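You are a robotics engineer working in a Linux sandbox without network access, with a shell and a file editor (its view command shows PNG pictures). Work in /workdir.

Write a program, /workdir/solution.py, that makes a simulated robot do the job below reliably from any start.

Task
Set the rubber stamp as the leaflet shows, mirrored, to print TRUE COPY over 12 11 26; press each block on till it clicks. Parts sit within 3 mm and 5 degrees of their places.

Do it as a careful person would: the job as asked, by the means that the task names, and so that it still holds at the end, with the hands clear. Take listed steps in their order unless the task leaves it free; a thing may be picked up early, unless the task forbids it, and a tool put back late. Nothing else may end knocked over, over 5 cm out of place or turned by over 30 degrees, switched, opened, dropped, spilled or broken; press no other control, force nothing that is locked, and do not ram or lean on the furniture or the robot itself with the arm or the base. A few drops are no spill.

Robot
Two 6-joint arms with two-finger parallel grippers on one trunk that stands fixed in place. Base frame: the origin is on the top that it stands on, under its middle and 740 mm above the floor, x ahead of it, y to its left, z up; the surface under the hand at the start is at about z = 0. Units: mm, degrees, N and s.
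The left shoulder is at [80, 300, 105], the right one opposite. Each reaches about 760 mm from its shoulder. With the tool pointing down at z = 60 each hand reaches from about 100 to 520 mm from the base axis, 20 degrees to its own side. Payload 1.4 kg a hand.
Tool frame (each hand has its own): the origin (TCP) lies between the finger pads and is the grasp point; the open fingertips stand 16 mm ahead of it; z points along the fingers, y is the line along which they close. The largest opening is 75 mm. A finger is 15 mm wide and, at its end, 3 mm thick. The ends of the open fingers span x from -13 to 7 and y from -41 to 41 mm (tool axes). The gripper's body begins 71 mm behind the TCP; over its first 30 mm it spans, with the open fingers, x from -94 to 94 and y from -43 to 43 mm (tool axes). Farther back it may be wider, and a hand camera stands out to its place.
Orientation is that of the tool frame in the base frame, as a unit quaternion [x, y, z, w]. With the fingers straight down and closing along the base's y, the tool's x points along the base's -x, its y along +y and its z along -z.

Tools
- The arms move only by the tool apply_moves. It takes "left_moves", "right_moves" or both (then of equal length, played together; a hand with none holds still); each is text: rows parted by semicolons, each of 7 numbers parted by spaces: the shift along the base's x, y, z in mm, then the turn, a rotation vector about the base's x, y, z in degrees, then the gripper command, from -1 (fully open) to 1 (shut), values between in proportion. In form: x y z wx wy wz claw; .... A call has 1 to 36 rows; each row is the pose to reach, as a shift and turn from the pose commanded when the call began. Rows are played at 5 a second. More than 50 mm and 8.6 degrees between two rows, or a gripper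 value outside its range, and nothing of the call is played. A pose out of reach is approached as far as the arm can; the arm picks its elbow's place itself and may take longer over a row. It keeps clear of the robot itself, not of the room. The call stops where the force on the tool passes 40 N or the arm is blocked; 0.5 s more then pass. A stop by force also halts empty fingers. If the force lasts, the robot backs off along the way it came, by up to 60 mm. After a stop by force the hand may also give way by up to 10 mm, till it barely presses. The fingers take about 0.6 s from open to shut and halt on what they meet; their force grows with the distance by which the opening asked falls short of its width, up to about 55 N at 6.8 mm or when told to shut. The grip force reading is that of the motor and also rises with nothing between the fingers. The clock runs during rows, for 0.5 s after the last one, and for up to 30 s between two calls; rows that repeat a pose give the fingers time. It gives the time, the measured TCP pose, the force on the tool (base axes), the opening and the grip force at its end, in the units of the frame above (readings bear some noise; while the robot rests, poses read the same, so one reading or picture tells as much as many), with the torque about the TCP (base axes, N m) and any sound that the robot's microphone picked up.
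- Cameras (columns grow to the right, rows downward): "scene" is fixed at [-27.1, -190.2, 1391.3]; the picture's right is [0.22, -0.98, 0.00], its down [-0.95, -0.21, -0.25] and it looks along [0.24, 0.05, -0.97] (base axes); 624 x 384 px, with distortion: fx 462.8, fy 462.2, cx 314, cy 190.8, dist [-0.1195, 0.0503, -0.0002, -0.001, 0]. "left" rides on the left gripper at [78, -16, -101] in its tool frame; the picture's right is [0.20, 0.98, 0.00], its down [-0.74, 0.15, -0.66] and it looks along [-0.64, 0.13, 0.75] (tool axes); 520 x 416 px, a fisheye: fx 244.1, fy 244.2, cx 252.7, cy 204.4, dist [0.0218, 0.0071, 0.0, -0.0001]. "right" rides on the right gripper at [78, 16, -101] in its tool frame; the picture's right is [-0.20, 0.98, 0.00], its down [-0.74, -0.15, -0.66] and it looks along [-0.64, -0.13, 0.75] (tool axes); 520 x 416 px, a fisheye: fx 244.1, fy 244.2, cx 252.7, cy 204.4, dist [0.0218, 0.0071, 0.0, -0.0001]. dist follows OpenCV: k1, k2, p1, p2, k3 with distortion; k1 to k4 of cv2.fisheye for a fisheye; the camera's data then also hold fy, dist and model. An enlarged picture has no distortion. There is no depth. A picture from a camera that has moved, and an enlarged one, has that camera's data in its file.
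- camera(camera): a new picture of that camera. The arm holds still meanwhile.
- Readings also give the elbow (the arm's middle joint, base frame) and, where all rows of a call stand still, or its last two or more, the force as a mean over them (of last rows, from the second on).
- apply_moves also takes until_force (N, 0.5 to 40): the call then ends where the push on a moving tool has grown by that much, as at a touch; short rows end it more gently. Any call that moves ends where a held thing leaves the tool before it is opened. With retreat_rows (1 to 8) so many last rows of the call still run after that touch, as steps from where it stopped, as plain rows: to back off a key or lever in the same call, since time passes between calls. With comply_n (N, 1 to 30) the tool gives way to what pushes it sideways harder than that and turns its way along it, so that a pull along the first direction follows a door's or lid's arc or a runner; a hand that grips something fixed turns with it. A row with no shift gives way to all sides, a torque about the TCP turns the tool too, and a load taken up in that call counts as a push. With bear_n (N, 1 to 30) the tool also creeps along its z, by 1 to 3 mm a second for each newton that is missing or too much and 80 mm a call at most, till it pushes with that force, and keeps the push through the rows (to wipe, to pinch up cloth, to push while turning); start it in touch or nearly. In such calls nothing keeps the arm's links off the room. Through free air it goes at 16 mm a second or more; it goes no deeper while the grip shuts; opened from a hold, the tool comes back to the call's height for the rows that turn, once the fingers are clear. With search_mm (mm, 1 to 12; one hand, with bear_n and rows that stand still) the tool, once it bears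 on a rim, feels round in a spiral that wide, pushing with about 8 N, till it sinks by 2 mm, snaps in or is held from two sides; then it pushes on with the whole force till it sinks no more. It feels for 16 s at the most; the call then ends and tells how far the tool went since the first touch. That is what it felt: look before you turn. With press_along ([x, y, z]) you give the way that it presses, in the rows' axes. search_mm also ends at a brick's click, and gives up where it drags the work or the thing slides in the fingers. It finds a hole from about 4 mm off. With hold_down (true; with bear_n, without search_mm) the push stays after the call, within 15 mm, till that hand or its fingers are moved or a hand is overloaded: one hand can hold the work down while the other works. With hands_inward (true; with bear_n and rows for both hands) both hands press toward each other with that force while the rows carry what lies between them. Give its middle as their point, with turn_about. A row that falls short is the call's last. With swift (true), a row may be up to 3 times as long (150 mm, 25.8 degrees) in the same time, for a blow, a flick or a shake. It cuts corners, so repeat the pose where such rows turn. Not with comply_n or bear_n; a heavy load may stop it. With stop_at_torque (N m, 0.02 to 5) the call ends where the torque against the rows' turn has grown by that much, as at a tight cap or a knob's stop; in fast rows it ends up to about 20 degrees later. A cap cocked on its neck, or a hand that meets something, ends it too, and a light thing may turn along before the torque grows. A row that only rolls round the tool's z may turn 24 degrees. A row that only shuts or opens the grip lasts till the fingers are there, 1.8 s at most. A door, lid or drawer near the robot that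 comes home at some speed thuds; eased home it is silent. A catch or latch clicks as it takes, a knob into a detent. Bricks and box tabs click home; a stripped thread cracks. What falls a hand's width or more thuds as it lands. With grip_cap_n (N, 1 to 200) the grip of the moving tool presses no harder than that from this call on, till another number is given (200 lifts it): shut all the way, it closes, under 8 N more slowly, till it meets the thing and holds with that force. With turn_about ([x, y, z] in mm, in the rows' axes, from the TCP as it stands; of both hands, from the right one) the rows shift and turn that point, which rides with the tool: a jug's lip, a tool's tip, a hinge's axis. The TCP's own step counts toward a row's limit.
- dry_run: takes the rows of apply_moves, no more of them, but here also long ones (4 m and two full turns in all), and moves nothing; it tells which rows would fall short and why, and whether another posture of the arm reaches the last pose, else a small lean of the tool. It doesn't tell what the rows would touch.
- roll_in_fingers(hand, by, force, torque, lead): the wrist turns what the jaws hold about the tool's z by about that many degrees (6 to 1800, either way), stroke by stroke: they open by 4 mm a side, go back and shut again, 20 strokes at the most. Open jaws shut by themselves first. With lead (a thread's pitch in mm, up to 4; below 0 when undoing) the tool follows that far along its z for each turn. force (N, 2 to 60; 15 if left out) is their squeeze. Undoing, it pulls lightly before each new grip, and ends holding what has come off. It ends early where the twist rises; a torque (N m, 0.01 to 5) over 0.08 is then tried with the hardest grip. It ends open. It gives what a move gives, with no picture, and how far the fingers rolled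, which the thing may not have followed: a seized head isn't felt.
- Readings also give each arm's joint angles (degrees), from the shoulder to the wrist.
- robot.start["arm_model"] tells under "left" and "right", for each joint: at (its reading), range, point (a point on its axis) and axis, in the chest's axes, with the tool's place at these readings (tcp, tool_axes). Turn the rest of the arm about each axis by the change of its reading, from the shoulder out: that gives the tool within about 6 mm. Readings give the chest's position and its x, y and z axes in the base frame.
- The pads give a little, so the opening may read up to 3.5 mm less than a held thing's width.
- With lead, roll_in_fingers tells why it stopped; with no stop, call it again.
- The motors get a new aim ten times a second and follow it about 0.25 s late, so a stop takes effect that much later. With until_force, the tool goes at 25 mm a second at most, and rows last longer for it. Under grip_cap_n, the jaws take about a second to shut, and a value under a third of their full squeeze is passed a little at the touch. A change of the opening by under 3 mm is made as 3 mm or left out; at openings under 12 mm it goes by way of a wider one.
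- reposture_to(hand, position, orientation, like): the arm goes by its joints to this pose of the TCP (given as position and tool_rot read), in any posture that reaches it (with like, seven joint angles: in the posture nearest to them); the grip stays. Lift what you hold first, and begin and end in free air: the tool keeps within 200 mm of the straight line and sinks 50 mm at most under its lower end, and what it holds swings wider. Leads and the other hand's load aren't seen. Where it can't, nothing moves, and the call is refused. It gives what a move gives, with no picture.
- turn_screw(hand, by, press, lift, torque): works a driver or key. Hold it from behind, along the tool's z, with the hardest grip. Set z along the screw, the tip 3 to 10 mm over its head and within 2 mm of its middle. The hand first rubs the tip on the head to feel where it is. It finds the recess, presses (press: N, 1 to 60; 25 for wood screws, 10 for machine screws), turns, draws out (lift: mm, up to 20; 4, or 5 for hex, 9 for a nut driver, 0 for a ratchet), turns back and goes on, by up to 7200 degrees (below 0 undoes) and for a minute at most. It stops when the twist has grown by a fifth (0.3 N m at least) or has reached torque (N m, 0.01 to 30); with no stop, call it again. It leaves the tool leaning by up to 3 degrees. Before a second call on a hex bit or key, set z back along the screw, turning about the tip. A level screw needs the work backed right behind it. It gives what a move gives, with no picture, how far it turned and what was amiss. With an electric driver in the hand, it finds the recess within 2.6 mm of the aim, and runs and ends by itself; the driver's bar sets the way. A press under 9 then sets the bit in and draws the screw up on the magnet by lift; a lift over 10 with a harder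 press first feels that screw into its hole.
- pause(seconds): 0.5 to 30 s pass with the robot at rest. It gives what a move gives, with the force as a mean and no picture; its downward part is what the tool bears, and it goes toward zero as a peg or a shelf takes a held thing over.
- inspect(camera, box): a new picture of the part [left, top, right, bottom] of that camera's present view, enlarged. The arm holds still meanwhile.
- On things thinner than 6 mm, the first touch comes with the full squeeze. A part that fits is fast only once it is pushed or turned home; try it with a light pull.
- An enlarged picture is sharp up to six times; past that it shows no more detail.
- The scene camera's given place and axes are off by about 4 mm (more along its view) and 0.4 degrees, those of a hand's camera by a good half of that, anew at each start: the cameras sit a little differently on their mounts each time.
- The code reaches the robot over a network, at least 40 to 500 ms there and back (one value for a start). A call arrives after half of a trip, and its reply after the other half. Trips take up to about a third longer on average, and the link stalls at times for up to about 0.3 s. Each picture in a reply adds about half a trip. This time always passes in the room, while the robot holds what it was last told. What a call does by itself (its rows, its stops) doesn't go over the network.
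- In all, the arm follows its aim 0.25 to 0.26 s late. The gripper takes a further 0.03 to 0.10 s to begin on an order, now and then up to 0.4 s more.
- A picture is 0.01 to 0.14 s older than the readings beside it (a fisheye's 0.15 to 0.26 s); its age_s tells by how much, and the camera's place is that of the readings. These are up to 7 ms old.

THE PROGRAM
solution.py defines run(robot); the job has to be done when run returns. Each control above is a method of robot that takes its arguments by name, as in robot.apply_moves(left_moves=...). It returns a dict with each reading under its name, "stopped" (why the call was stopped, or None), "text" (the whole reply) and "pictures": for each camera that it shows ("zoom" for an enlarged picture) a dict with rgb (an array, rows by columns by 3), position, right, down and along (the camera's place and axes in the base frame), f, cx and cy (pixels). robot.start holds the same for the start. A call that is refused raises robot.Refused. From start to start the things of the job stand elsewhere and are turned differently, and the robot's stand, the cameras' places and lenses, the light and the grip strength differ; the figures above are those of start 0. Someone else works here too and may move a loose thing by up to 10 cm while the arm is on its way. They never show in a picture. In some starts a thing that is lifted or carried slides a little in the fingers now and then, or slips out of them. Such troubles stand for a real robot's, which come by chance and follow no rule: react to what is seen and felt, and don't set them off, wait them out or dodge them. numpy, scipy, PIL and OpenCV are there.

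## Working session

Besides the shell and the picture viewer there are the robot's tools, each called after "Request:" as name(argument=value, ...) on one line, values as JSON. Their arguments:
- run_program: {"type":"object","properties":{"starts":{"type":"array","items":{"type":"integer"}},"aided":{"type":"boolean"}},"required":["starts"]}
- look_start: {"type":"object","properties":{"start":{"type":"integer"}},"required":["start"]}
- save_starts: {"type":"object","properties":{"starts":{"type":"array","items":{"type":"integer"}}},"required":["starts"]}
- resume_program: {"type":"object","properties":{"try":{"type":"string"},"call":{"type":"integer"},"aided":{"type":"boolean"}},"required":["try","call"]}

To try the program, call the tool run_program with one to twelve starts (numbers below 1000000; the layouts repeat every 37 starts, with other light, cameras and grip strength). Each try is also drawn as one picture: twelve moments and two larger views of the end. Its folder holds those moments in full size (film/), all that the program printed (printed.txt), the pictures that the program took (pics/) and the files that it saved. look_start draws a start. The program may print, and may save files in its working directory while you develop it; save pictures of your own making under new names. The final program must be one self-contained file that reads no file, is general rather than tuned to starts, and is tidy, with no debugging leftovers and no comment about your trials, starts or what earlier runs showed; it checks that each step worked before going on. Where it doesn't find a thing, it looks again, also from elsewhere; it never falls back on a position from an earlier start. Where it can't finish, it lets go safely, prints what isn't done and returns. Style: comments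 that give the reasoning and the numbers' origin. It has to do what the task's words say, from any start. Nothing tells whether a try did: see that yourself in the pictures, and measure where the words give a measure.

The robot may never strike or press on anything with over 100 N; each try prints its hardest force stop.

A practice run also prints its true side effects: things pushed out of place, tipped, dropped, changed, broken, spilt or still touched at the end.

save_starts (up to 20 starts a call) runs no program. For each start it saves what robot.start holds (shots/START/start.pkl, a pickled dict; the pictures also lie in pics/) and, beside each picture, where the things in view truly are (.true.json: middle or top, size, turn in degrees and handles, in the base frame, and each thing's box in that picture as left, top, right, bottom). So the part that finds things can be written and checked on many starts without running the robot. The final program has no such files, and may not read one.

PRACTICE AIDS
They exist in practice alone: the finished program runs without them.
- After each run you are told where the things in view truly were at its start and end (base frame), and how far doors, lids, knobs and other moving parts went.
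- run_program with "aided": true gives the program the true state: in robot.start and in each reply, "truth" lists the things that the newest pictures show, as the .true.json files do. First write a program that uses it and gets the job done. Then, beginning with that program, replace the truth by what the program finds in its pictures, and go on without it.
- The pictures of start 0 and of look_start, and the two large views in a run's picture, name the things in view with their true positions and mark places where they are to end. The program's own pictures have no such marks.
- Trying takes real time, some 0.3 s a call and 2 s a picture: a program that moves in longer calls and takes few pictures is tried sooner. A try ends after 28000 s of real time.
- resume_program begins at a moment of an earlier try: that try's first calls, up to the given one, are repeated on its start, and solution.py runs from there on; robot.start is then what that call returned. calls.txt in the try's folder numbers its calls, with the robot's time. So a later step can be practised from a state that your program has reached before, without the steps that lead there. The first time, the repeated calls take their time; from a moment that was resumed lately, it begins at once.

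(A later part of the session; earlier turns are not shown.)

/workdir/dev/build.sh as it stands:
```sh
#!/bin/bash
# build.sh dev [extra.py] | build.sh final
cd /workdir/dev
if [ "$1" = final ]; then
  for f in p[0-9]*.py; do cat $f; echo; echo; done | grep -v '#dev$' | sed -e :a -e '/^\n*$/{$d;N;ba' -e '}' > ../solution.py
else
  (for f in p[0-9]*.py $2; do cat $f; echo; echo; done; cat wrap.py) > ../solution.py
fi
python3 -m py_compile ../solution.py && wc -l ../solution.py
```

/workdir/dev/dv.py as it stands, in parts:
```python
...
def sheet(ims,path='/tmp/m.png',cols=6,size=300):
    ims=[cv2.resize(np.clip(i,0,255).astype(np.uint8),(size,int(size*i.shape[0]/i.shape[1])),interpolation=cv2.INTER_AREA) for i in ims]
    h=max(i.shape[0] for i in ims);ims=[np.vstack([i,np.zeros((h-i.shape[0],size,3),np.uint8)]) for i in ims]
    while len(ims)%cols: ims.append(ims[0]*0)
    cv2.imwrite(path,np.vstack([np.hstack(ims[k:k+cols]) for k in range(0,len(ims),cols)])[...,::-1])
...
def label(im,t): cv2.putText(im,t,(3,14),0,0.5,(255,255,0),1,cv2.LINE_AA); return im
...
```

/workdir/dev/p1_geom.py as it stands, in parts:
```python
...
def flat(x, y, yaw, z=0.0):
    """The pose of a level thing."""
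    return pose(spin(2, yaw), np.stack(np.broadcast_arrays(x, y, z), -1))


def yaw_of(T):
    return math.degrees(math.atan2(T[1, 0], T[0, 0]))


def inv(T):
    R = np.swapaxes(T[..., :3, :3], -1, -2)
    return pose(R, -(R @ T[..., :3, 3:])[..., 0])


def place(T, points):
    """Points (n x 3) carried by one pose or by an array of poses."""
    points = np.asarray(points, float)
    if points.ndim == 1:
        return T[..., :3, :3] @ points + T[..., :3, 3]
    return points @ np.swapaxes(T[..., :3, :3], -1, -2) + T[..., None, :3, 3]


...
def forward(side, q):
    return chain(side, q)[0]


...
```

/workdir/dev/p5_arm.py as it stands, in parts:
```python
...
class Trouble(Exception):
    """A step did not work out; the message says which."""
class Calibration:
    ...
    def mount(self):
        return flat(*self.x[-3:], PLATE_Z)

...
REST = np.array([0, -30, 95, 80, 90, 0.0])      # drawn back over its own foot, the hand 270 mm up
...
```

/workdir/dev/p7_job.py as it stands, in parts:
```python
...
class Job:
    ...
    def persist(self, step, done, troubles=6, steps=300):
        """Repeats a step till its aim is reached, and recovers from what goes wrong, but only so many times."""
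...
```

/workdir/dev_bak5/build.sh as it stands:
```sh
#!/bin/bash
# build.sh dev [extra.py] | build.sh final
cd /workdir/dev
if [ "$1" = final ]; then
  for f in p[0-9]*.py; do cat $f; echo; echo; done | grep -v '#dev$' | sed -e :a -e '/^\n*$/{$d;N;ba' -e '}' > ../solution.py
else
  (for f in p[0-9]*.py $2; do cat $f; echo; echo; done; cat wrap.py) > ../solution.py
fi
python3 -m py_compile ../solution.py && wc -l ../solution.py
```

View /workdir/runs/026_start32/film.png

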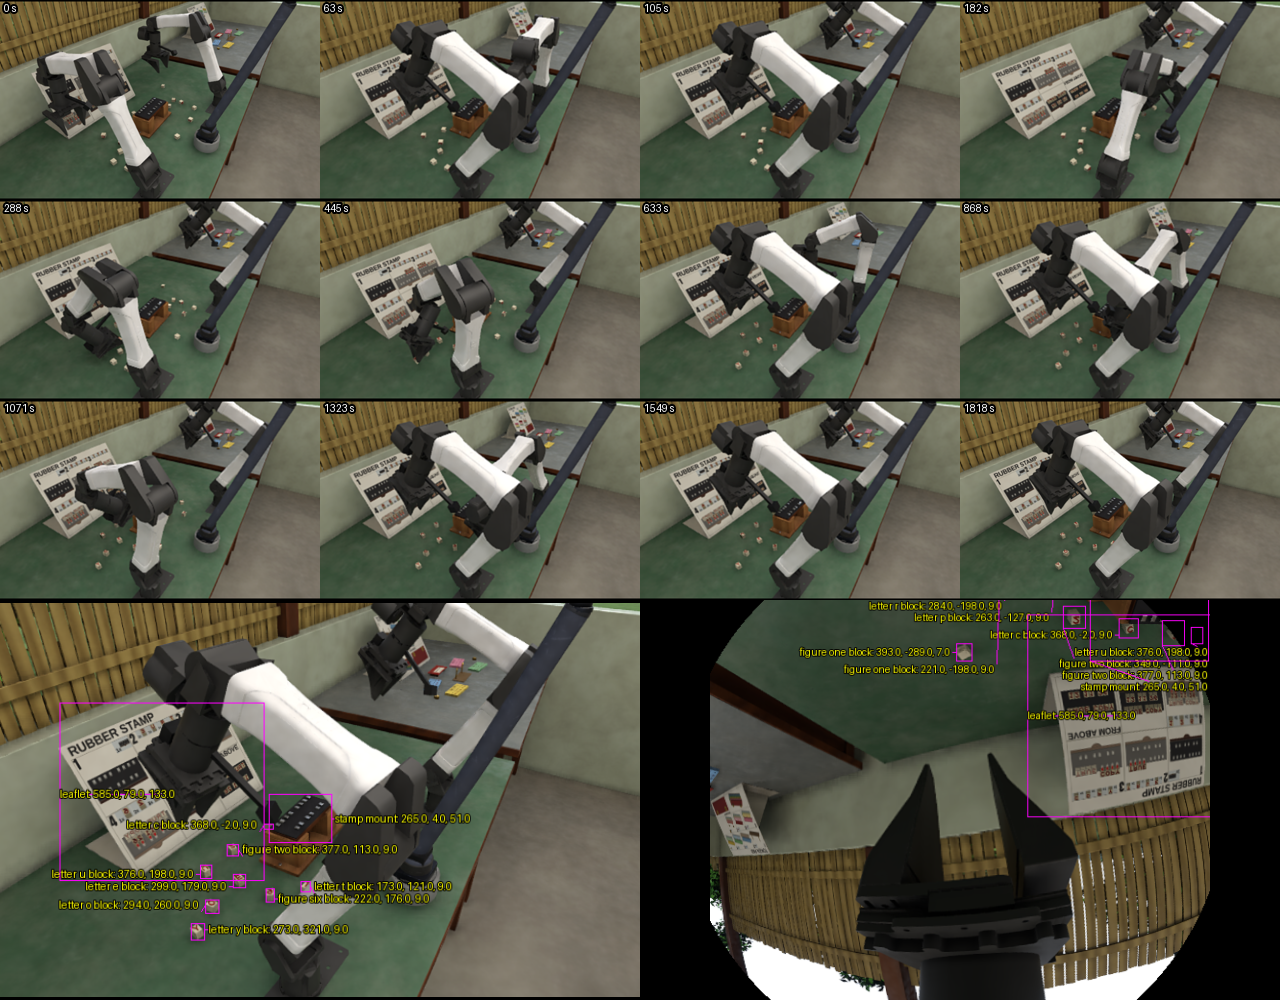

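```bash
cd /workdir/runs/026_start32; ls; ls pics | head -60 | tr '\n' ' '; echo; head -70 calls.txt | cut -c1-150; grep -n -i 'stop' calls.txt | cut -c1-200 | head; cat /workdir/dev/pics.py; cat /workdir/dev/wrap.py
```

```text
calls.txt
film
film.png
pics
printed.txt
solution.py
000_left.json 000_left.png 000_right.json 000_right.png 000_scene.json 000_scene.png 001_zoom.json 001_zoom.png 002_zoom.json 002_zoom.png 004_zoom.json 004_zoom.png 007_zoom.json 007_zoom.png 008_zoom.json 008_zoom.png 009_zoom.json 009_zoom.png 010_zoom.json 010_zoom.png 011_zoom.json 011_zoom.png 014_zoom.json 014_zoom.png 018_zoom.json 018_zoom.png 020_zoom.json 020_zoom.png 024_zoom.json 024_zoom.png 027_zoom.json 027_zoom.png 029_zoom.json 029_zoom.png 031_zoom.json 031_zoom.png 034_zoom.json 034_zoom.png 038_zoom.json 038_zoom.png 041_zoom.json 041_zoom.png 043_zoom.json 043_zoom.png 046_zoom.json 046_zoom.png 048_zoom.json 048_zoom.png 051_zoom.json 051_zoom.png 053_zoom.json 053_zoom.png 055_zoom.json 055_zoom.png 059_zoom.json 059_zoom.png 062_zoom.json 062_zoom.png 065_zoom.json 065_zoom.png 
1 0.1 s inspect
2 0.3 s inspect
3 3.1 s apply_moves
4 3.2 s inspect
5 6.0 s apply_moves
6 6.1 s inspect
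7 7.1 s inspect
8 7.3 s inspect
9 7.5 s inspect
10 7.7 s inspect
11 13.4 s apply_moves
12 13.5 s inspect
13 17.6 s apply_moves
14 21.5 s apply_moves
15 21.6 s inspect
16 26.1 s apply_moves
17 26.2 s inspect
18 30.4 s apply_moves
19 34.3 s apply_moves
20 34.4 s inspect
21 39.7 s apply_moves
22 39.9 s inspect
23 42.0 s apply_moves
24 42.2 s inspect
25 44.1 s apply_moves
26 44.2 s inspect
27 45.8 s apply_moves
28 45.9 s inspect
29 50.5 s apply_moves
30 56.7 s apply_moves
31 56.8 s inspect
32 63.4 s apply_moves
33 63.5 s inspect
34 67.5 s apply_moves
35 67.6 s inspect
36 69.8 s apply_moves
37 70.0 s inspect
38 72.1 s apply_moves
39 72.2 s inspect
40 75.0 s apply_moves
41 75.2 s inspect
42 77.3 s apply_moves
43 77.5 s inspect
44 79.7 s apply_moves
45 79.8 s inspect
46 86.3 s apply_moves
47 90.3 s apply_moves
48 90.4 s inspect
49 92.6 s apply_moves
50 92.7 s inspect
51 97.9 s apply_moves
52 98.0 s inspect
53 101.1 s apply_moves
54 101.2 s inspect
55 105.0 s apply_moves
56 109.1 s apply_moves
57 109.2 s inspect
58 110.8 s apply_moves
59 111.0 s inspect
60 114.6 s apply_moves
61 116.5 s apply_moves
62 116.6 s inspect
63 118.6 s apply_moves
64 123.2 s apply_moves
65 123.3 s inspect
66 125.5 s apply_moves
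67 125.6 s inspect
68 131.9 s apply_moves
69 136.9 s apply_moves
70 141.0 s apply_moves
# pics.py RUN call call ... -> /tmp/m.png
import sys,pickle,cv2,numpy as np
exec(open('/workdir/dev/dv.py').read())
s,L=pickle.load(open(f'/workdir/runs/{sys.argv[1]}/log.pkl','rb'))
ims=[]
for k in map(int,sys.argv[2:]):
    while not L[k-1][2].get('pictures'): k-=1
    p=list(L[k-1][2]['pictures'].values())[0]
    ims.append(label(cv2.resize(cv2.imdecode(np.frombuffer(p['rgb'],np.uint8),1),(500,500),interpolation=cv2.INTER_AREA),str(k)))
sheet(ims,cols=min(len(ims),3),size=500)


# ---- development only
import pickle, time, traceback
np.set_printoptions(precision=2, suppress=True, linewidth=220)
_LOG = []
_NOTES = []; _SETS = []
def note(*a):
    _NOTES.append(' '.join(str(x) for x in ('[%d]' % len(_LOG), *a)))
    if _ECHO: print(_NOTES[-1])
_ECHO = False
class Recorder:
    def __init__(s, robot):
        s.robot = robot; s.start = robot.start; s.Refused = robot.Refused
    def __getattr__(s, name):
        def call(**kw):
            r = getattr(s.robot, name)(**kw)
            light = dict(r)
            if r.get('pictures'):
                light['pictures'] = {k: dict(p, rgb=cv2.imencode('.png', np.ascontiguousarray(p['rgb']))[1].tobytes()) for k, p in r['pictures'].items()}
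            _LOG.append((name, kw, light))
            if r.get('heard'): note('   HEARD', r['heard'])
            return r
        return call
_run = run
def run(robot):
    global _ECHO
    _ECHO = type(robot).__name__ == 'Replay'
    t = time.time()
    try: _run(Recorder(robot))
    except Exception: note(traceback.format_exc()); print(traceback.format_exc()[-600:])
    finally:
        if type(robot).__name__ != 'Replay': pickle.dump((robot.start, _LOG), open('log.pkl', 'wb')); pickle.dump(_SETS, open('sets.pkl', 'wb')); open('notes.txt', 'w').write('\n'.join(_NOTES) + '\n')
        print('calls', len(_LOG), 'real s', round(time.time() - t), 'cpu', round(time.process_time()))
```

```bash
cd /workdir/dev; cat dv.py | head -30; cat > fp.py <<'EOF'
# fp.py RUN n n ... -> /tmp/m.png from the pics folder
import sys,cv2,glob,numpy as np
exec(open('/workdir/dev/dv.py').read())
ims=[]
for k in map(int,sys.argv[2:]):
    f=glob.glob(f'/workdir/runs/{sys.argv[1]}/pics/{k:03d}_*.png')
    if f: ims.append(label(cv2.resize(cv2.imread(f[0])[...,::-1].copy(),(420,420),interpolation=cv2.INTER_AREA),str(k)))
sheet(ims,cols=min(len(ims),4),size=420)
EOF
python3 fp.py 026_start32 1 7 14 18 20 24 27 29 31 34 38 41 43 46 48 51; cat ../runs/026_start32/pics/014_zoom.json; ls ../runs/026_start32/pics | wc -l
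```

```text
import pickle,glob,json,time,sys,os
for _f in sorted(glob.glob('/workdir/dev/p[0-9]*.py')): exec(compile(open(_f).read(),_f,'exec'))
np.set_printoptions(precision=2,suppress=True,linewidth=200)
def sheet(ims,path='/tmp/m.png',cols=6,size=300):
    ims=[cv2.resize(np.clip(i,0,255).astype(np.uint8),(size,int(size*i.shape[0]/i.shape[1])),interpolation=cv2.INTER_AREA) for i in ims]
    h=max(i.shape[0] for i in ims);ims=[np.vstack([i,np.zeros((h-i.shape[0],size,3),np.uint8)]) for i in ims]
    while len(ims)%cols: ims.append(ims[0]*0)
    cv2.imwrite(path,np.vstack([np.hstack(ims[k:k+cols]) for k in range(0,len(ims),cols)])[...,::-1])
def dots(im,uv,col=(255,0,255),r=1):
    for u in uv:
        if abs(u).max()<5000: cv2.circle(im,(int(round(u[0]*16)),int(round(u[1]*16))),int(r*16),col,-1,cv2.LINE_AA,4)
    return im
def note(*a): print(*a)
def mkview(c):
    p=dict(c['pic']); p['rgb']=cv2.imdecode(np.frombuffer(p['rgb'],np.uint8),1); v=View(p,c['view']['camera']); v.covered=np.unpackbits(c['view']['covered'],axis=1)[:,:p['rgb'].shape[1]]>0; v.raw=p['rgb']; return v
def wire(im,v,T,col,half=None):
    half=BLOCK if half is None else half
    P=v.pixels(place(T,CORNERS*half))
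    for i in range(8):
        for j in range(i):
            if np.abs(CORNERS[i]-CORNERS[j]).sum()==2: cv2.line(im,tuple(int(x) for x in P[i]*16),tuple(int(x) for x in P[j]*16),col,1,cv2.LINE_AA,4)
def crop(im,v,at,mm=20,size=300):
    c=v.pixels(at); h=mm*v.scale(at); M=np.array([[size/2/h,0,size/2-c[0]*size/2/h],[0,size/2/h,size/2-c[1]*size/2/h]]); return cv2.warpAffine(im,M,(size,size),flags=cv2.INTER_AREA)
def label(im,t): cv2.putText(im,t,(3,14),0,0.5,(255,255,0),1,cv2.LINE_AA); return im
def rim(im,v):
    e=v.covered.astype(np.uint8); im[cv2.dilate(e,np.ones((3,3)))>e]=(0,120,255)
{"position": [264.8, 87.2, 277.7], "right": [-0.9133, 0.3735, 0.1626], "down": [0.3588, 0.9266, -0.113], "along": [-0.1928, -0.0449, -0.9802], "f": 307.4, "cx": 303.7, "cy": 376.0, "age_s": 0.234}486
```

View /tmp/m.png

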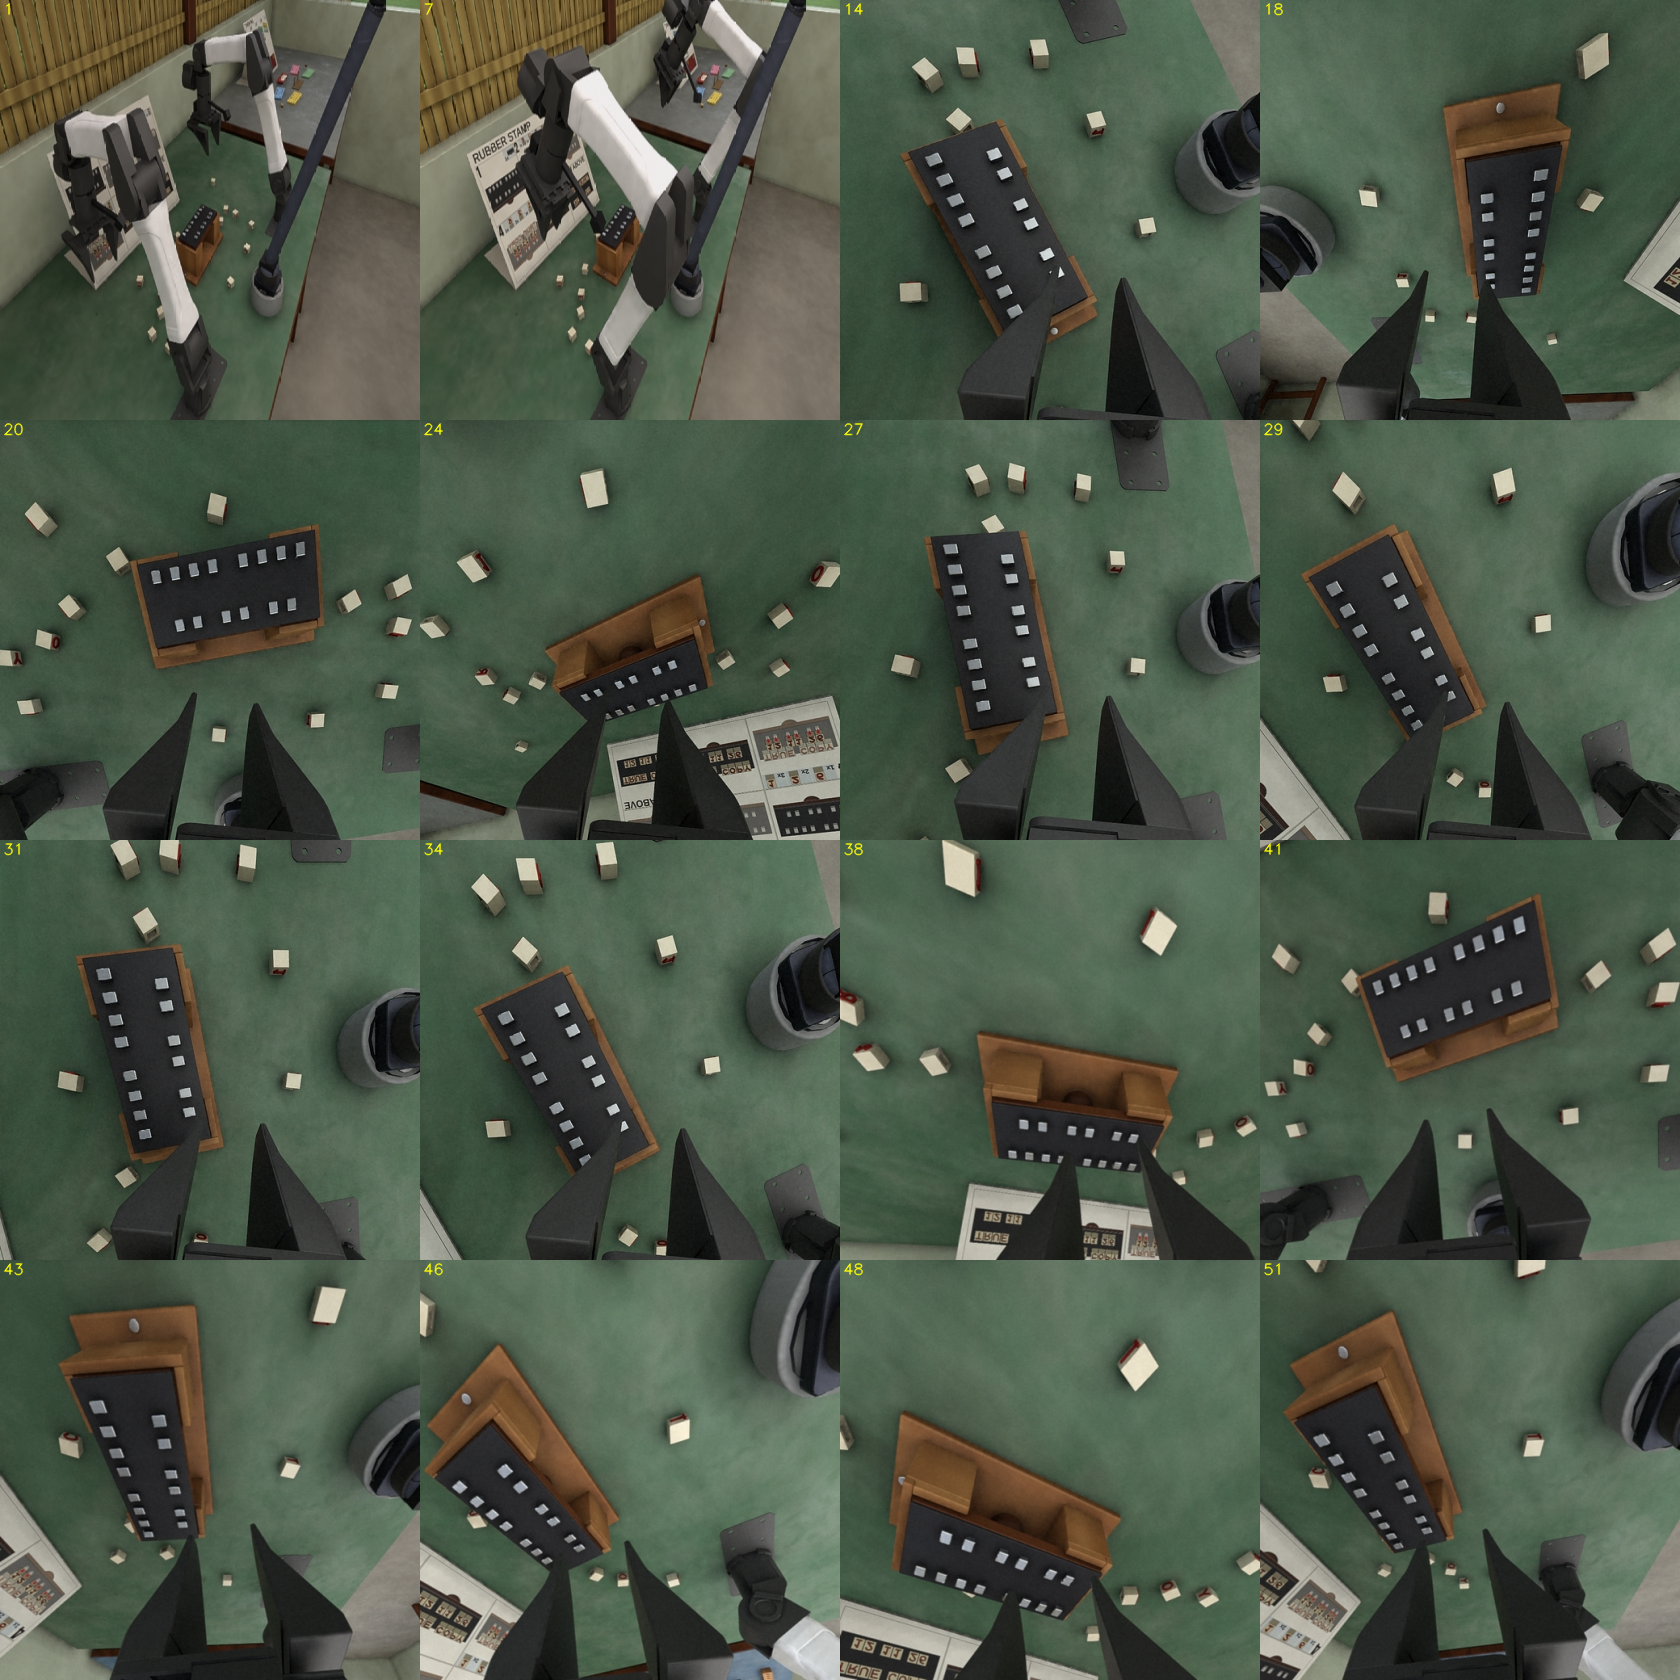

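```bash
cd /workdir/dev; cat > exp_ready.py <<'EOF'
def _work(self):
    self.persist(self.find_stand, lambda: self.room.mount is not None, 3)
    self.persist(self.get_ready, lambda: self.ready)
    print('READY', self.room.mount[:2, 3], yaw_of(self.room.mount), self.room.leaflet[:2, 3], yaw_of(self.room.leaflet))
    raise Trouble('only getting ready')
Job.work = _work
EOF
./build.sh dev exp_ready.py; cat dbg.py; ls *.py | tr '\n' ' '; cat n.sh
```

```text
2378 ../solution.py
"""dbg.py RUN..: replays run's own solution.py; saves the block fits (confirm, measure_load, set_block) to /tmp/cap_RUN.pkl"""
import pickle,glob,sys,numpy as np,cv2
sys.path.insert(0,'/workdir/dev')
from replay import Replay,Done
def capture(run,stop=10**9):
    g={'__name__':'x'}; exec(compile(open(glob.glob(f'/workdir/runs/{run}/solution.py')[0]).read(),'sol','exec'),g)
    g['note']=lambda *a:None; out=[]; R=Replay(run+'/../'+run,stop)
    fb=g['fit_block']; rb=g['resting_block']; fm=g['fit_mount']
    def base(view,f):
        L=f.f_locals; arm=L['arm']; room=L['self'].room
        return dict(k=R.k,kind=f.f_code.co_name,view=dict(camera=view.camera,covered=view.covered,in_eye=view.in_eye),pic=R.log[R.k-1][2]['pictures']['zoom'],
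                    tool=arm.T,width=arm.width,side=arm.side,mount=room.mount,filled=set(room.filled),index=L.get('index'))
    def fit_block(view,T,sigma,span=0.0,boxes=(),**kw):
        fit=fb(view,T,sigma,span,boxes,**kw); f=sys._getframe(1)
        if 'arm' in f.f_locals: out.append(dict(base(view,f),T0=T,T=fit.T,sigma=sigma,span=span,boxes=list(boxes),support=fit.support,length=fit.length))
        return fit
    def fit_mount(view,T,filled,sigma,span=0.0,boxes=()):
        fit=fm(view,T,filled,sigma,span,boxes)
        out.append(dict(base(view,sys._getframe(1)),T0=T,T=fit.T,sigma=sigma,span=span,boxes=list(boxes),support=fit.support,length=fit.length)); return fit
    def resting(view,pixels,*a):
        f=rb(view,pixels,*a); out.append(dict(base(view,sys._getframe(1)),pixels=pixels,T=f and f.T)); return f
    g['fit_block']=fit_block; g['resting_block']=resting; g['fit_mount']=fit_mount
    try: g['_run'](R)
    except Done: pass
    print(run,'replayed',R.k,'of',len(R.log))
    for c in out: c['view']['covered']=np.packbits(c['view']['covered'],axis=1)
    return out
if __name__=='__main__':
    for run in sys.argv[1:]: pickle.dump(capture(run),open(f'/tmp/cap_{run}.pkl','wb'))
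base0.py cal.py dbg.py dv.py ed.py ev_held.py ev_sw.py exp.py exp_drop.py exp_dry.py exp_dry2.py exp_fr.py exp_k.py exp_peck.py exp_ready.py fp.py fr.py grid.py guard.py kin.py mp.py obs.py p1_geom.py p2_vision.py p3_find.py p4_room.py p5_arm.py p6_plan.py p7_job.py pics.py pnp.py replay.py show.py sw.py wrap.py #!/bin/bash
# n.sh RUN from to [all]
awk -F'[][]' -v a=$2 -v b=$3 '$2>=a && $2<=b' /workdir/runs/$1/notes.txt | if [ -n "$4" ]; then grep -v " learn "; else grep -v " play \| miss \| learn "; fi | sed 's/np.float64//g; s/  */ /g; s/the commanded pose is now the measured one//' | cut -c1-230
```

Request:
run_program(starts=[32])

```text
start 32: the program ran to its end; ended at 107 s after 50 calls; force stops 0; side effects: none; picture: runs/027_start32/film.png
truly, at the start (base frame, mm): letter t block middle [116.0, 30.0, 7.0], turned -103.0 degrees; letter r block middle [225.0, -201.0, 7.0], turned 165.0 degrees; letter u block middle [375.0, 194.0, 7.0], turned 122.0 degrees; letter e block middle [288.0, 184.0, 7.0], turned 119.0 degrees; letter c block middle [366.0, 4.0, 7.0], turned -110.0 degrees; letter o block middle [257.0, 222.0, 7.0], turned -115.0 degrees; letter p block middle [259.0, -141.0, 7.0], turned -63.0 degrees; letter y block middle [242.0, 275.0, 7.0], turned -101.0 degrees; figure one block middle [393.0, -289.0, 7.0], turned 19.0 degrees; figure two block middle [268.0, -198.0, 7.0], turned -156.0 degrees; figure one block middle [121.0, -99.0, 7.0], turned 87.0 degrees; figure one block middle [149.0, -193.0, 7.0], turned -10.0 degrees; figure two block middle [329.0, 119.0, 7.0], turned 25.0 degrees; figure six block middle [180.0, 269.0, 7.0], turned 178.0 degrees; leaflet middle [570.0, 75.0, 133.0], turned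 -93.0 degrees; stamp mount middle [265.0, 3.0, 51.0], turned -86.0 degrees
truly, at the end (base frame, mm): letter r block middle [225.0, -201.0, 7.0], turned 165.0 degrees; letter u block middle [375.0, 194.0, 7.0], turned 122.0 degrees; letter e block middle [288.0, 184.0, 7.0], turned 119.0 degrees; letter c block middle [366.0, 4.0, 7.0], turned -110.0 degrees; letter o block middle [257.0, 222.0, 7.0], turned -115.0 degrees; letter p block middle [259.0, -141.0, 7.0], turned -63.0 degrees; letter y block middle [242.0, 275.0, 7.0], turned -101.0 degrees; figure one block middle [393.0, -289.0, 7.0], turned 19.0 degrees; figure two block middle [268.0, -198.0, 7.0], turned -156.0 degrees; figure one block middle [121.0, -99.0, 7.0], turned 87.0 degrees; figure one block middle [149.0, -193.0, 7.0], turned -10.0 degrees; figure two block middle [329.0, 119.0, 7.0], turned 25.0 degrees; figure six block middle [180.0, 269.0, 7.0], turned 178.0 degrees; stamp mount middle [265.0, 3.0, 51.0], turned -86.0 degrees; leaflet middle [570.0, 75.0, 133.0], turned -93.0 degrees
READY [201.33   8.  ] -146.66666666666666 [ 234.35 -360.33] 177.33333333333337
Not done: only getting ready. Still to set: T R U E C O P Y 1 2 1 1 2 6
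calls 50 real s 154 cpu 7
```

```bash
cd /workdir/dev; bash n.sh 027_start32 0 60 | head -24; echo; for r in ../runs/025_*; do echo $r $(grep -h '\] mount \[\|\] leaflet' $r/notes.txt | awk '{printf "%s %.2f | ", $2, $NF}') calib $(grep -c '\] calib ' $r/notes.txt); done; ls ../shots | tr '\n' ' '; ls -d ../runs/*/log.pkl | sed 's/.*runs.//; s/.log.pkl//' | tr '\n' ' '; cat replay.py
```

```text
[6] mount [272. -2.67 82. ] -85.33333333333333 0.46432692
[6] leaflet [578.31 82.55 0. ] -92.88888888888889 0.5076218125563278
[10] mount [201.33 8. 82. ] -146.66666666666666 0.26170263
[10] leaflet [ 234.35 -360.33 0. ] 177.33333333333337 0.4670630962488941
[28] calibrated left [ 0. 0. 0. 0. 0. 0. 0.4 0.3 0.9 0.3 -2.47 -1.7 -1.41 0.08 -0.08 -0.08] [ 201.33 8. -146.67]
[46] calibrated right [ 0. 0. 0. 0. 0. 0. 0.4 0.3 0.9 0.3 -3.64 1.96 -0.93 -0.08 -0.21 0.06] [ 201.33 8. -146.67]
[49] leaflet [ 201.01 -315. 0. ] 179.5555555555556 0.27525239085852304

../runs/025_start15 mount 0.52 | leaflet 0.74 | mount 0.52 | leaflet 0.74 | leaflet 0.65 | calib 8
../runs/025_start16 mount 0.35 | leaflet 0.77 | mount 0.33 | leaflet 0.77 | leaflet 0.67 | calib 8
../runs/025_start17 mount 0.45 | leaflet 0.73 | mount 0.43 | leaflet 0.76 | leaflet 0.66 | calib 8
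../runs/025_start19 mount 0.52 | leaflet 0.75 | mount 0.52 | leaflet 0.75 | leaflet 0.67 | calib 8
../runs/025_start20 mount 0.58 | leaflet 0.77 | mount 0.59 | leaflet 0.77 | leaflet 0.66 | calib 8
../runs/025_start23 mount 0.50 | leaflet 0.75 | mount 0.50 | leaflet 0.76 | leaflet 0.65 | calib 8
../runs/025_start38 mount 0.20 | leaflet 0.70 | mount 0.12 | leaflet 0.75 | leaflet 0.65 | calib 8
../runs/025_start42 mount 0.53 | leaflet 0.73 | mount 0.53 | leaflet 0.73 | leaflet 0.46 | calib 8
../runs/025_start43 mount 0.47 | leaflet 0.73 | mount 0.47 | leaflet 0.76 | leaflet 0.64 | calib 8
../runs/025_start46 mount 0.54 | leaflet 0.67 | mount 0.52 | leaflet 0.63 | leaflet 0.64 | calib 8
../runs/025_start49 mount 0.48 | leaflet 0.73 | mount 0.47 | leaflet 0.74 | leaflet 0.65 | calib 8
../runs/025_start59 mount 0.50 | leaflet 0.75 | mount 0.50 | leaflet 0.76 | leaflet 0.64 | calib 8
0 1 10 11 12 13 14 15 16 17 18 19 2 20 21 22 23 3 4 5 6 7 8 9 011_start0 011_start22 011_start3 011_start9 012_start0 012_start22 012_start3 012_start9 013_start0 013_start3 014_start0 015_start0 015_start1 015_start22 015_start3 015_start5 015_start9 016_start0 016_start37 017_start0 017_start37 018_start0 018_start21 018_start3 018_start5 019_start0 020_start1 020_start21 020_start22 020_start3 020_start5 020_start9 021_start0 021_start10 021_start12 021_start14 021_start18 021_start2 021_start21 021_start4 021_start5 021_start6 021_start7 021_start8 022_start0 022_start37 023_start10 023_start18 023_start4 023_start7 024_start1 024_start11 024_start13 024_start3 024_start8 024_start9 025_start15 025_start16 025_start17 025_start19 025_start20 025_start23 025_start38 025_start42 025_start43 025_start46 025_start49 025_start59 027_start32 """python3 replay.py RUN [file]: runs solution.py against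 the recorded replies. Also importable: load(run)."""
import pickle,sys,glob,numpy as np,cv2
class Done(BaseException): pass
class Replay:
    replay=True
    class Refused(Exception): pass
    def __init__(s,run,stop=10**9):
        s.start,s.log=pickle.load(open(f'/workdir/runs/{run}/log.pkl','rb')); s.k=0; s.stop=stop
    def __getattr__(s,name):
        def call(**kw):
            if s.k>=min(len(s.log),s.stop): raise Done()
            n,k,r=s.log[s.k]; s.k+=1
            if n!=name or set(k)!=set(kw): print('REPLAY DIVERGES at',s.k,n,name); raise Done()
            return unpack(r)
        return call
def unpack(r):
    r=dict(r)
    if r.get('pictures'): r['pictures']={c:dict(p,rgb=cv2.imdecode(np.frombuffer(p['rgb'],np.uint8),1)) for c,p in r['pictures'].items()}
    return r
if __name__=='__main__':
    exec(compile(open('/workdir/solution.py').read(),'solution.py','exec'))
    try: run(Replay(sys.argv[1],int(sys.argv[2]) if len(sys.argv)>2 else 10**9))
    except Done: pass
```

```bash
cd /workdir/dev; cat > /tmp/a.py <<'EOF'
exec(open('dv.py').read())
L={}
for s in range(24):
    d={}
    for f in glob.glob(f'/workdir/shots/{s}/pics/*.true.json'):
        j=json.load(open(f)); j=j if isinstance(j,list) else j.get('things',j)
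        for t in j:
            if t['name'] in('leaflet','stamp mount'): d[t['name']]=(*t['middle'][:2],[v for k,v in t.items() if 'turn' in k or 'yaw' in k][0])
    L[s]=(d.get('stamp mount'),d.get('leaflet'))
L.update({24:((220,65,-81),(499,202,-77)),25:((282,75,-81),(605,100,-76)),26:((225,-105,-86),(552,-44,-91)),27:((261,-32,-94),(499,65,-104)),28:((263,9,-91),(591,-14,-90)),29:((366,190,-134),(518,-90,-138)),30:((305,146,-95),(605,176,-94)),31:((277,103,-79),(586,101,-83)),32:((265,3,-86),(570,75,-93)),33:((255,-25,-81),(544,-4,-77)),34:((270,-85,-94),(591,-64,-101)),35:((228,27,-88),(528,107,-93))})
pickle.dump(L,open('layouts.pkl','wb'))
for s,(m,l) in L.items():
    rel=inv(flat(*m))@flat(*l) if m and l else None
    print(s,m,l,None if rel is None else (rel[:2,3].round(),round(yaw_of(rel))))
for q in (REST,[0,-32,68,80,90,0],[0,-30,85,60,90,0],[0,-30,70,90,90,0]):
    T=forward('right',np.array(q,float)); print(q,T[:3,3],T[:3,2],place(T,[78,16,-101]),T[:3,:3]@[-.64,-.13,.75])
EOF
python3 - < /tmp/a.py; for r in ../runs/02[0-5]_*; do echo -n "$(grep -c '\] calib ' $r/notes.txt) "; done
```

```text
5 8 9 8 4 8 8 8 8 9 4 9 8 8 4 8 10 9 0 0 8 8 8 9 8 8 8 8 9 8 8 8 8 8 8 8 8 8 8 8 8 8 Traceback (most recent call last):
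  File "<stdin>", line 8, in <module>
KeyError: 'middle'
```

```bash
cd /workdir/dev; python3 -c "
import json
j=json.load(open('/workdir/shots/0/pics/000_scene.true.json'))
print(str(j)[-700:])"; for r in ../runs/02[0-5]_*; do n=$(grep -c '\] calib ' $r/notes.txt); [ $n -lt 8 ] && echo $r $n; done
```

```text
[323, 133, 331, 142]}, {'name': 'figure two block', 'centre': [325.0, 125.0, 7.0], 'size': [15.0, 18.0, 19.0], 'yaw': -55.0, 'tilt': 90, 'foot_top_z': [0.0, 15.0], 'box': [237, 168, 245, 175]}, {'name': 'figure six block', 'centre': [297.0, 207.0, 7.0], 'size': [15.0, 18.0, 19.0], 'yaw': -173.0, 'tilt': 90, 'foot_top_z': [0.0, 15.0], 'box': [210, 170, 218, 178]}, {'name': 'stamp mount', 'centre': [314.0, -49.0, 51.0], 'size': [152.0, 68.0, 74.0], 'yaw': -81.0, 'tilt': 0, 'foot_top_z': [14.0, 88.0], 'box': [267, 168, 320, 193]}, {'name': 'leaflet', 'centre': [640.0, -40.0, 133.0], 'size': [420.0, 193.0, 265.0], 'yaw': -87.0, 'tilt': 0, 'foot_top_z': [0.0, 265.0], 'box': [244, 24, 394, 128]}]}
../runs/020_start1 5
../runs/020_start5 4
../runs/021_start18 4
../runs/021_start5 4
../runs/022_start0 0
../runs/022_start37 0
```

```bash
cd /workdir/dev; sed -i "s/t\['middle'\]/t.get('centre',t.get('top'))/" /tmp/a.py; python3 - < /tmp/a.py; grep -h 'calib' ../runs/020_start1/notes.txt ../runs/021_start18/notes.txt ../runs/024_start1/notes.txt | sed 's/  */ /g' | cut -c1-100
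```

```text
0 (314.0, -49.0, -81.0) (640.0, -40.0, -87.0) (array([ 42., 323.]), -6)
1 (296.0, -129.0, -95.0) (593.0, -257.0, -90.0) (array([102., 307.]), 5)
2 (272.0, -40.0, -82.0) (579.0, 35.0, -75.0) (array([-32., 314.]), 7)
3 (326.0, 134.0, -97.0) (619.0, 104.0, -104.0) (array([ -6., 294.]), -7)
4 (247.0, 24.0, -89.0) (554.0, 17.0, -99.0) (array([ 12., 307.]), -10)
5 (515.0, -71.0, -10.0) (643.0, 223.0, -3.0) (array([ 75., 312.]), 7)
6 (285.0, -29.0, -99.0) (589.0, -168.0, -98.0) (array([ 90., 322.]), 1)
7 (293.0, -11.0, -78.0) (599.0, 30.0, -82.0) (array([ 24., 308.]), -4)
8 (323.0, 92.0, -97.0) (632.0, 45.0, -103.0) (array([  9., 312.]), -6)
9 (296.0, -143.0, -77.0) (613.0, -18.0, -78.0) (array([-50., 337.]), -1)
10 (247.0, 39.0, -105.0) (517.0, -114.0, -110.0) (array([ 78., 300.]), -5)
11 (274.0, -73.0, -99.0) (609.0, -98.0, -96.0) (array([-28., 335.]), 3)
12 (283.0, -129.0, -92.0) (588.0, -226.0, -94.0) (array([ 86., 308.]), -2)
13 (281.0, 16.0, -84.0) (597.0, 74.0, -82.0) (array([-25., 320.]), 2)
14 (225.0, -21.0, -93.0) (527.0, -100.0, -89.0) (array([ 63., 306.]), 4)
15 (290.0, -50.0, -77.0) (585.0, 29.0, -81.0) (array([-11., 305.]), -4)
16 (267.0, -83.0, -86.0) (568.0, -64.0, -89.0) (array([  2., 302.]), -3)
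17 (268.0, 2.0, -98.0) (567.0, -149.0, -92.0) (array([108., 317.]), 6)
18 (422.0, 184.0, -144.0) (678.0, -11.0, -140.0) (array([-92., 308.]), 4)
19 (311.0, -3.0, -78.0) (621.0, -13.0, -76.0) (array([ 74., 301.]), 2)
20 (264.0, -15.0, -90.0) (560.0, 48.0, -95.0) (array([-63., 296.]), -5)
21 (302.0, -23.0, -101.0) (632.0, -102.0, -100.0) (array([ 15., 339.]), 1)
22 (297.0, -63.0, -92.0) (620.0, -180.0, -87.0) (array([106., 327.]), 5)
23 (312.0, 75.0, -105.0) (568.0, -90.0, -113.0) (array([ 93., 290.]), -8)
24 (220, 65, -81) (499, 202, -77) (array([-92., 297.]), 4)
25 (282, 75, -81) (605, 100, -76) (array([ 26., 323.]), 5)
26 (225, -105, -86) (552, -44, -91) (array([-38., 330.]), -5)
27 (261, -32, -94) (499, 65, -104) (array([-113.,  231.]), -10)
28 (263, 9, -91) (591, -14, -90) (array([ 17., 328.]), 1)
29 (366, 190, -134) (518, -90, -138) (array([ 96., 304.]), -4)
30 (305, 146, -95) (605, 176, -94) (array([-56., 296.]), 1)
31 (277, 103, -79) (586, 101, -83) (array([ 61., 303.]), -4)
32 (265, 3, -86) (570, 75, -93) (array([-51., 309.]), -7)
33 (255, -25, -81) (544, -4, -77) (array([ 24., 289.]), 4)
34 (270, -85, -94) (591, -64, -101) (array([-43., 319.]), -7)
35 (228, 27, -88) (528, 107, -93) (array([-69., 303.]), -5)
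[  0. -30.  95.  80.  90.   0.] [ 246.42 -300.    269.48] [ 0.57  0.   -0.82] [ 124.59 -284.    307.47] [ 0.95 -0.13 -0.25]
[0, -32, 68, 80, 90, 0] [ 232.21 -300.    417.45] [ 0.9   0.   -0.44] [ 107.24 -284.    391.62] [ 0.95 -0.13  0.25]
[0, -30, 85, 60, 90, 0] [ 313.41 -300.    381.87] [ 0.91  0.   -0.42] [ 188.91 -284.    353.86] [ 0.95 -0.13  0.26]
[0, -30, 70, 90, 90, 0] [ 215.26 -300.    371.69] [ 0.77  0.   -0.64] [  87.76 -284.    376.86] [ 0.99 -0.13  0.01]
[8] calib right [37.49 2.55 86.87 81.12 96.77 36.96] 0.98 420
[11] calib right [ 55.38 -6.74 100.46 81.56 104.22 -110.15] 0.92 355
[14] calib right [ 6.36 -8.76 108.2 77.57 69.65 98.55] 0.7 263
[17] calib right [ 24.17 -5.11 97.21 77.62 71.44 -61.93] 0.87 384
[17] calibrated right [-0.04 0.29 -0.02 -0.59 -3.38 -2.62 0.45 0.3 0.89 0.47 -0.5 0.21 1.17 0.39 -0.
[20] calib left [61.42 29.44 43.47 82.69 89.89 1.6 ] 0.94 382
[20] calibrated left [ 0.33 -0.18 -0.08 0.56 0.21 -2.05 0.31 0.27 0.92 0.3 -0.29 -2.45 -0.61 0.1 -0.
[8] calib left [18.64 19.1 67.27 81.77 90.49 3.61] 0.98 416
[10] calib left [ -6.57 10.03 88.78 76.28 63.94 100.04] 0.86 332
[13] calib left [ 40.03 12.48 85.81 78.16 111.7 -92.03] 0.73 299
[15] calib left [ 6.68 13.77 76.51 78.65 66.24 -62.06] 0.99 434
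[15] calibrated left [ 0.04 0.45 0.2 1.02 1.25 -4.07 0.64 0.37 0.86 0.26 -0.08 0.06 -2.93 -0.41 -0.0
[15] calibrated right [ 0. 0. 0. 0. 0. 0. 0.4 0.3 0.9 0.3 1.68 1.72 0.53 -0.08 0.08 0.01] [ 423.47 1
[13] calib right [ 86.4 -21.71 134.83 62.64 137.08 -95.28] 0.99 440
[16] calib right [-13.1 -1.02 120.33 74.45 47.2 71.98] 0.79 284
[18] calib right [ 38.74 1.23 88.92 80.69 100.58 40.24] 0.98 419
[21] calib right [ 54.99 -6.05 99.72 82.25 104.28 -108.58] 0.77 325
[21] calibrated right [-0.01 0.02 0.01 -0.7 -3.32 -1.9 0.63 0.34 1.11 0.55 -0.9 -0.35 1.27 0.2 0.01 
[25] calib left [33.34 32.62 75.78 67.88 41.59 95.03] 0.99 417
[28] calib left [ 93.19 17.22 89.7 61.12 135.6 -104.58] 0.98 430
[30] calib left [61.43 27.74 46.86 80.38 90.23 5.46] 0.95 404
[32] calib left [ 84.47 35.51 60.35 79.05 125.26 -92.66] 0.94 396
[32] calibrated left [ 0.11 0.09 -0.46 1.13 0.14 -4.19 0.35 0.03 1.11 0.57 0.28 -3.54 -1.75 -0.39 -0
```

```bash
cd /workdir/dev; for r in ../runs/02[3-57]_*; do echo $(basename $r) $(awk -F'[][]' '$2<=10' $r/notes.txt | grep ' learn ' | awk '{printf "%s%s ", $1, $NF}') '|' $(awk -F'[][]' '$2>10' $r/notes.txt | grep '\] leaflet' | awk '{printf "%.2f ", $NF}'); done; for r in ../runs/02[01]_*; do echo -n "$(awk -F'[][]' '$2>10' $r/notes.txt | grep '\] leaflet' | awk '{printf "%.2f ", $NF}')| "; done; ls ../runs/026_start24/pics | tail -4; python3 fp.py 026_start24 $(ls ../runs/026_start24/pics | tail -2 | head -1 | cut -c1-3); sed -n 44,100p p7_job.py
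```

```text
023_start10 [2]0.2 [2]1.4 [4]0.3 [4]0.3 [8]1.2 [8]0.2 [9]1.5 [9]2.2 | 0.63
023_start18 [2]1.3 [2]0.1 [4]0.1 [8]0.4 [8]1.0 [9]299.5 [9]1.9 | 0.60
023_start4 [2]0.3 [2]1.0 [4]0.1 [4]0.8 [8]2.0 [8]1.8 [9]1.6 [9]0.6 | 0.65
023_start7 [2]0.2 [2]0.7 [4]1.0 [4]0.7 [8]1.1 [8]2.0 [9]0.9 [9]0.4 | 0.65
024_start1 [2]0.4 [2]0.9 [4]1.4 [4]0.0 [8]0.0 [8]1.9 [9]1.6 [9]0.0 | 0.65
024_start11 [2]0.6 [2]3.2 [4]0.7 [4]0.3 [8]1.5 [8]1.6 [9]0.2 [9]0.7 | 0.67
024_start13 [2]0.6 [2]1.3 [4]0.0 [4]0.1 [8]0.4 [8]2.3 [9]0.8 [9]0.7 | 0.66
024_start3 [2]1.0 [2]0.1 [4]2.3 [4]2.3 [8]0.4 [8]2.0 [9]0.6 [9]0.0 | 0.66
024_start8 [2]1.6 [2]0.4 [4]0.3 [4]0.0 [8]0.3 [8]1.0 [9]0.5 [9]0.5 | 0.66
024_start9 [2]1.2 [2]2.8 [4]0.1 [4]0.7 [8]0.5 [8]0.3 [9]3.4 [9]3.1 | 0.65
025_start15 [2]0.9 [2]0.4 [4]1.5 [4]1.5 [8]0.4 [8]1.2 [9]0.6 [9]1.0 | 0.65
025_start16 [2]0.2 [2]1.3 [4]1.2 [4]0.4 [8]3.7 [8]2.8 [9]2.1 [9]0.0 | 0.67
025_start17 [2]0.7 [2]0.5 [4]0.3 [4]7.9 [8]0.4 [8]2.8 [9]0.1 [9]0.2 | 0.66
025_start19 [2]0.2 [2]0.7 [4]2.9 [4]0.9 [8]0.1 [8]1.1 [9]2.1 [9]0.0 | 0.67
025_start20 [2]0.1 [2]0.2 [4]2.7 [4]0.5 [8]1.2 [8]1.8 [9]0.1 [9]0.9 | 0.66
025_start23 [2]0.0 [2]1.3 [4]0.0 [4]0.4 [8]0.7 [8]1.2 [9]0.2 [9]1.0 | 0.65
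025_start38 [2]0.5 [2]0.1 [4]0.8 [4]1.9 [8]0.0 [8]1.3 [9]0.1 [9]1.4 | 0.65
025_start42 [2]1.9 [2]0.1 [4]0.2 [4]0.1 [8]0.1 [8]0.7 [9]4.4 [9]8.0 | 0.46
025_start43 [2]0.4 [2]0.5 [4]2.8 [4]0.9 [8]1.1 [8]1.8 [9]0.9 [9]0.9 | 0.64
025_start46 [2]1.0 [2]1.3 [4]0.4 [4]0.7 [8]0.2 [8]1.2 [9]0.0 [9]0.5 | 0.64
025_start49 [2]0.4 [2]0.5 [4]1.2 [4]3.6 [8]0.8 [8]2.7 [9]1.5 [9]0.2 | 0.65
025_start59 [2]0.9 [2]0.3 [4]0.5 [4]0.3 [8]0.5 [8]0.9 [9]1.1 [9]0.3 | 0.64
027_start32 [2]2.6 [2]2.0 [4]1.4 [4]0.7 [8]0.4 [8]1.0 [9]2.0 [9]0.0 | 0.28
0.64 | 0.66 | 0.63 | 0.66 | 0.63 | 0.65 | 0.66 | 0.63 | 0.64 | 0.66 | 0.65 | 0.65 | 0.66 | 0.65 | 0.63 | 0.63 | 0.66 | 0.66 | 830_zoom.json
830_zoom.png
832_zoom.json
832_zoom.png
        for arm in self.arms:
            centres, radii = arm.balls(arm.q, arm.width)
            view.covered |= draw_balls(view, centres[:len(LIMBS)], radii[:len(LIMBS)], 8)
            view.covered |= draw_hand(view, arm.side, arm.T, arm.width, 12)
        return view

    def find_stand(self):
        """Finds mount and leaflet roughly. The arms hide much, so it looks before and after they draw back."""
        views = [self.scene()]
        for arm in self.arms:
            arm.learn_fingertips()
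            arm.travel(REST)
        views.append(self.scene())
        for group in (views, *([arm] for arm in self.arms)):
            if group is not views:
                group = [group[0].picture((52, 0, 468, 416))]
            mount, score = find_mount(group)
            note('mount', mount[:3, 3], yaw_of(mount), score) #dev
            # The leaflet stands some 300 mm behind one of the mount's long sides and faces it.
            sides = [mount, mount @ pose(spin(2, 180))]
            found = [find_leaflet(group, (*place(T, [0, 310, 0])[:2], yaw_of(T)), (132, 132, 32)) for T in sides]
            k = int(found[1][1] > found[0][1])
            note('leaflet', found[k][0][:3, 3], yaw_of(found[k][0]), found[k][1]) #dev
            if score > 0.1 and found[k][1] > 0.35:
                self.room.mount, self.room.leaflet = sides[k], found[k][0]
                self.calibration.guess_mount(sides[k])
                self.scene_mount = mount[:3, 3] if group is views else None
                return
        raise Trouble('the mount and its leaflet were not found')

    def calibrate(self, arm):
        """Looks at the studs from postures that differ as much as may be in the wrist."""
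        used, good = [], 0
        while good < 4 and len(used) < 8:
            q, costs = viewpoints(arm, self.room.mount[:3, 3], (90, 140, 200, 270), 35 if good < 2 else 20)
            if not len(q):
                break
            spread = norm((q[:, None] - np.array(used or [REST])) * [1, 1, 1, 1.5, 1.5, 0.5]).min(1)
            used.append(q[np.argmin(costs - (np.minimum(spread, 70) / 25 if used else 0))])
            arm.travel(used[-1])
            doubt = 8 if good > 1 else 20 if good else 44
            view = arm.zoom(place(self.room.mount, CORNERS * [*PLATE + doubt, 0]))
            mount = search_studs(view, self.room.mount)
            if mount is None:
                continue
            for _ in range(2):
                fit = fit_mount(view, mount, self.room.filled, (20, 20, 20, 6, 6, 6))
                mount = fit.T
            note('calib', arm.side, used[-1], round(fit.support, 2), round(fit.length)) #dev
            if fit.support > 0.6:
                if (inv(self.room.mount) @ mount)[0, 0] < 0:
                    self.calibration.guess_mount(flat(*mount[:2, 3], yaw_of(mount)))
                good += arm.learn_mount(view, fit)[1]
        note('calibrated', arm.side, self.calibration.x[Calibration.FIRST[arm.side]:][:16], self.calibration.x[-3:]) #dev
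        return good

    def obstacles(self):
```

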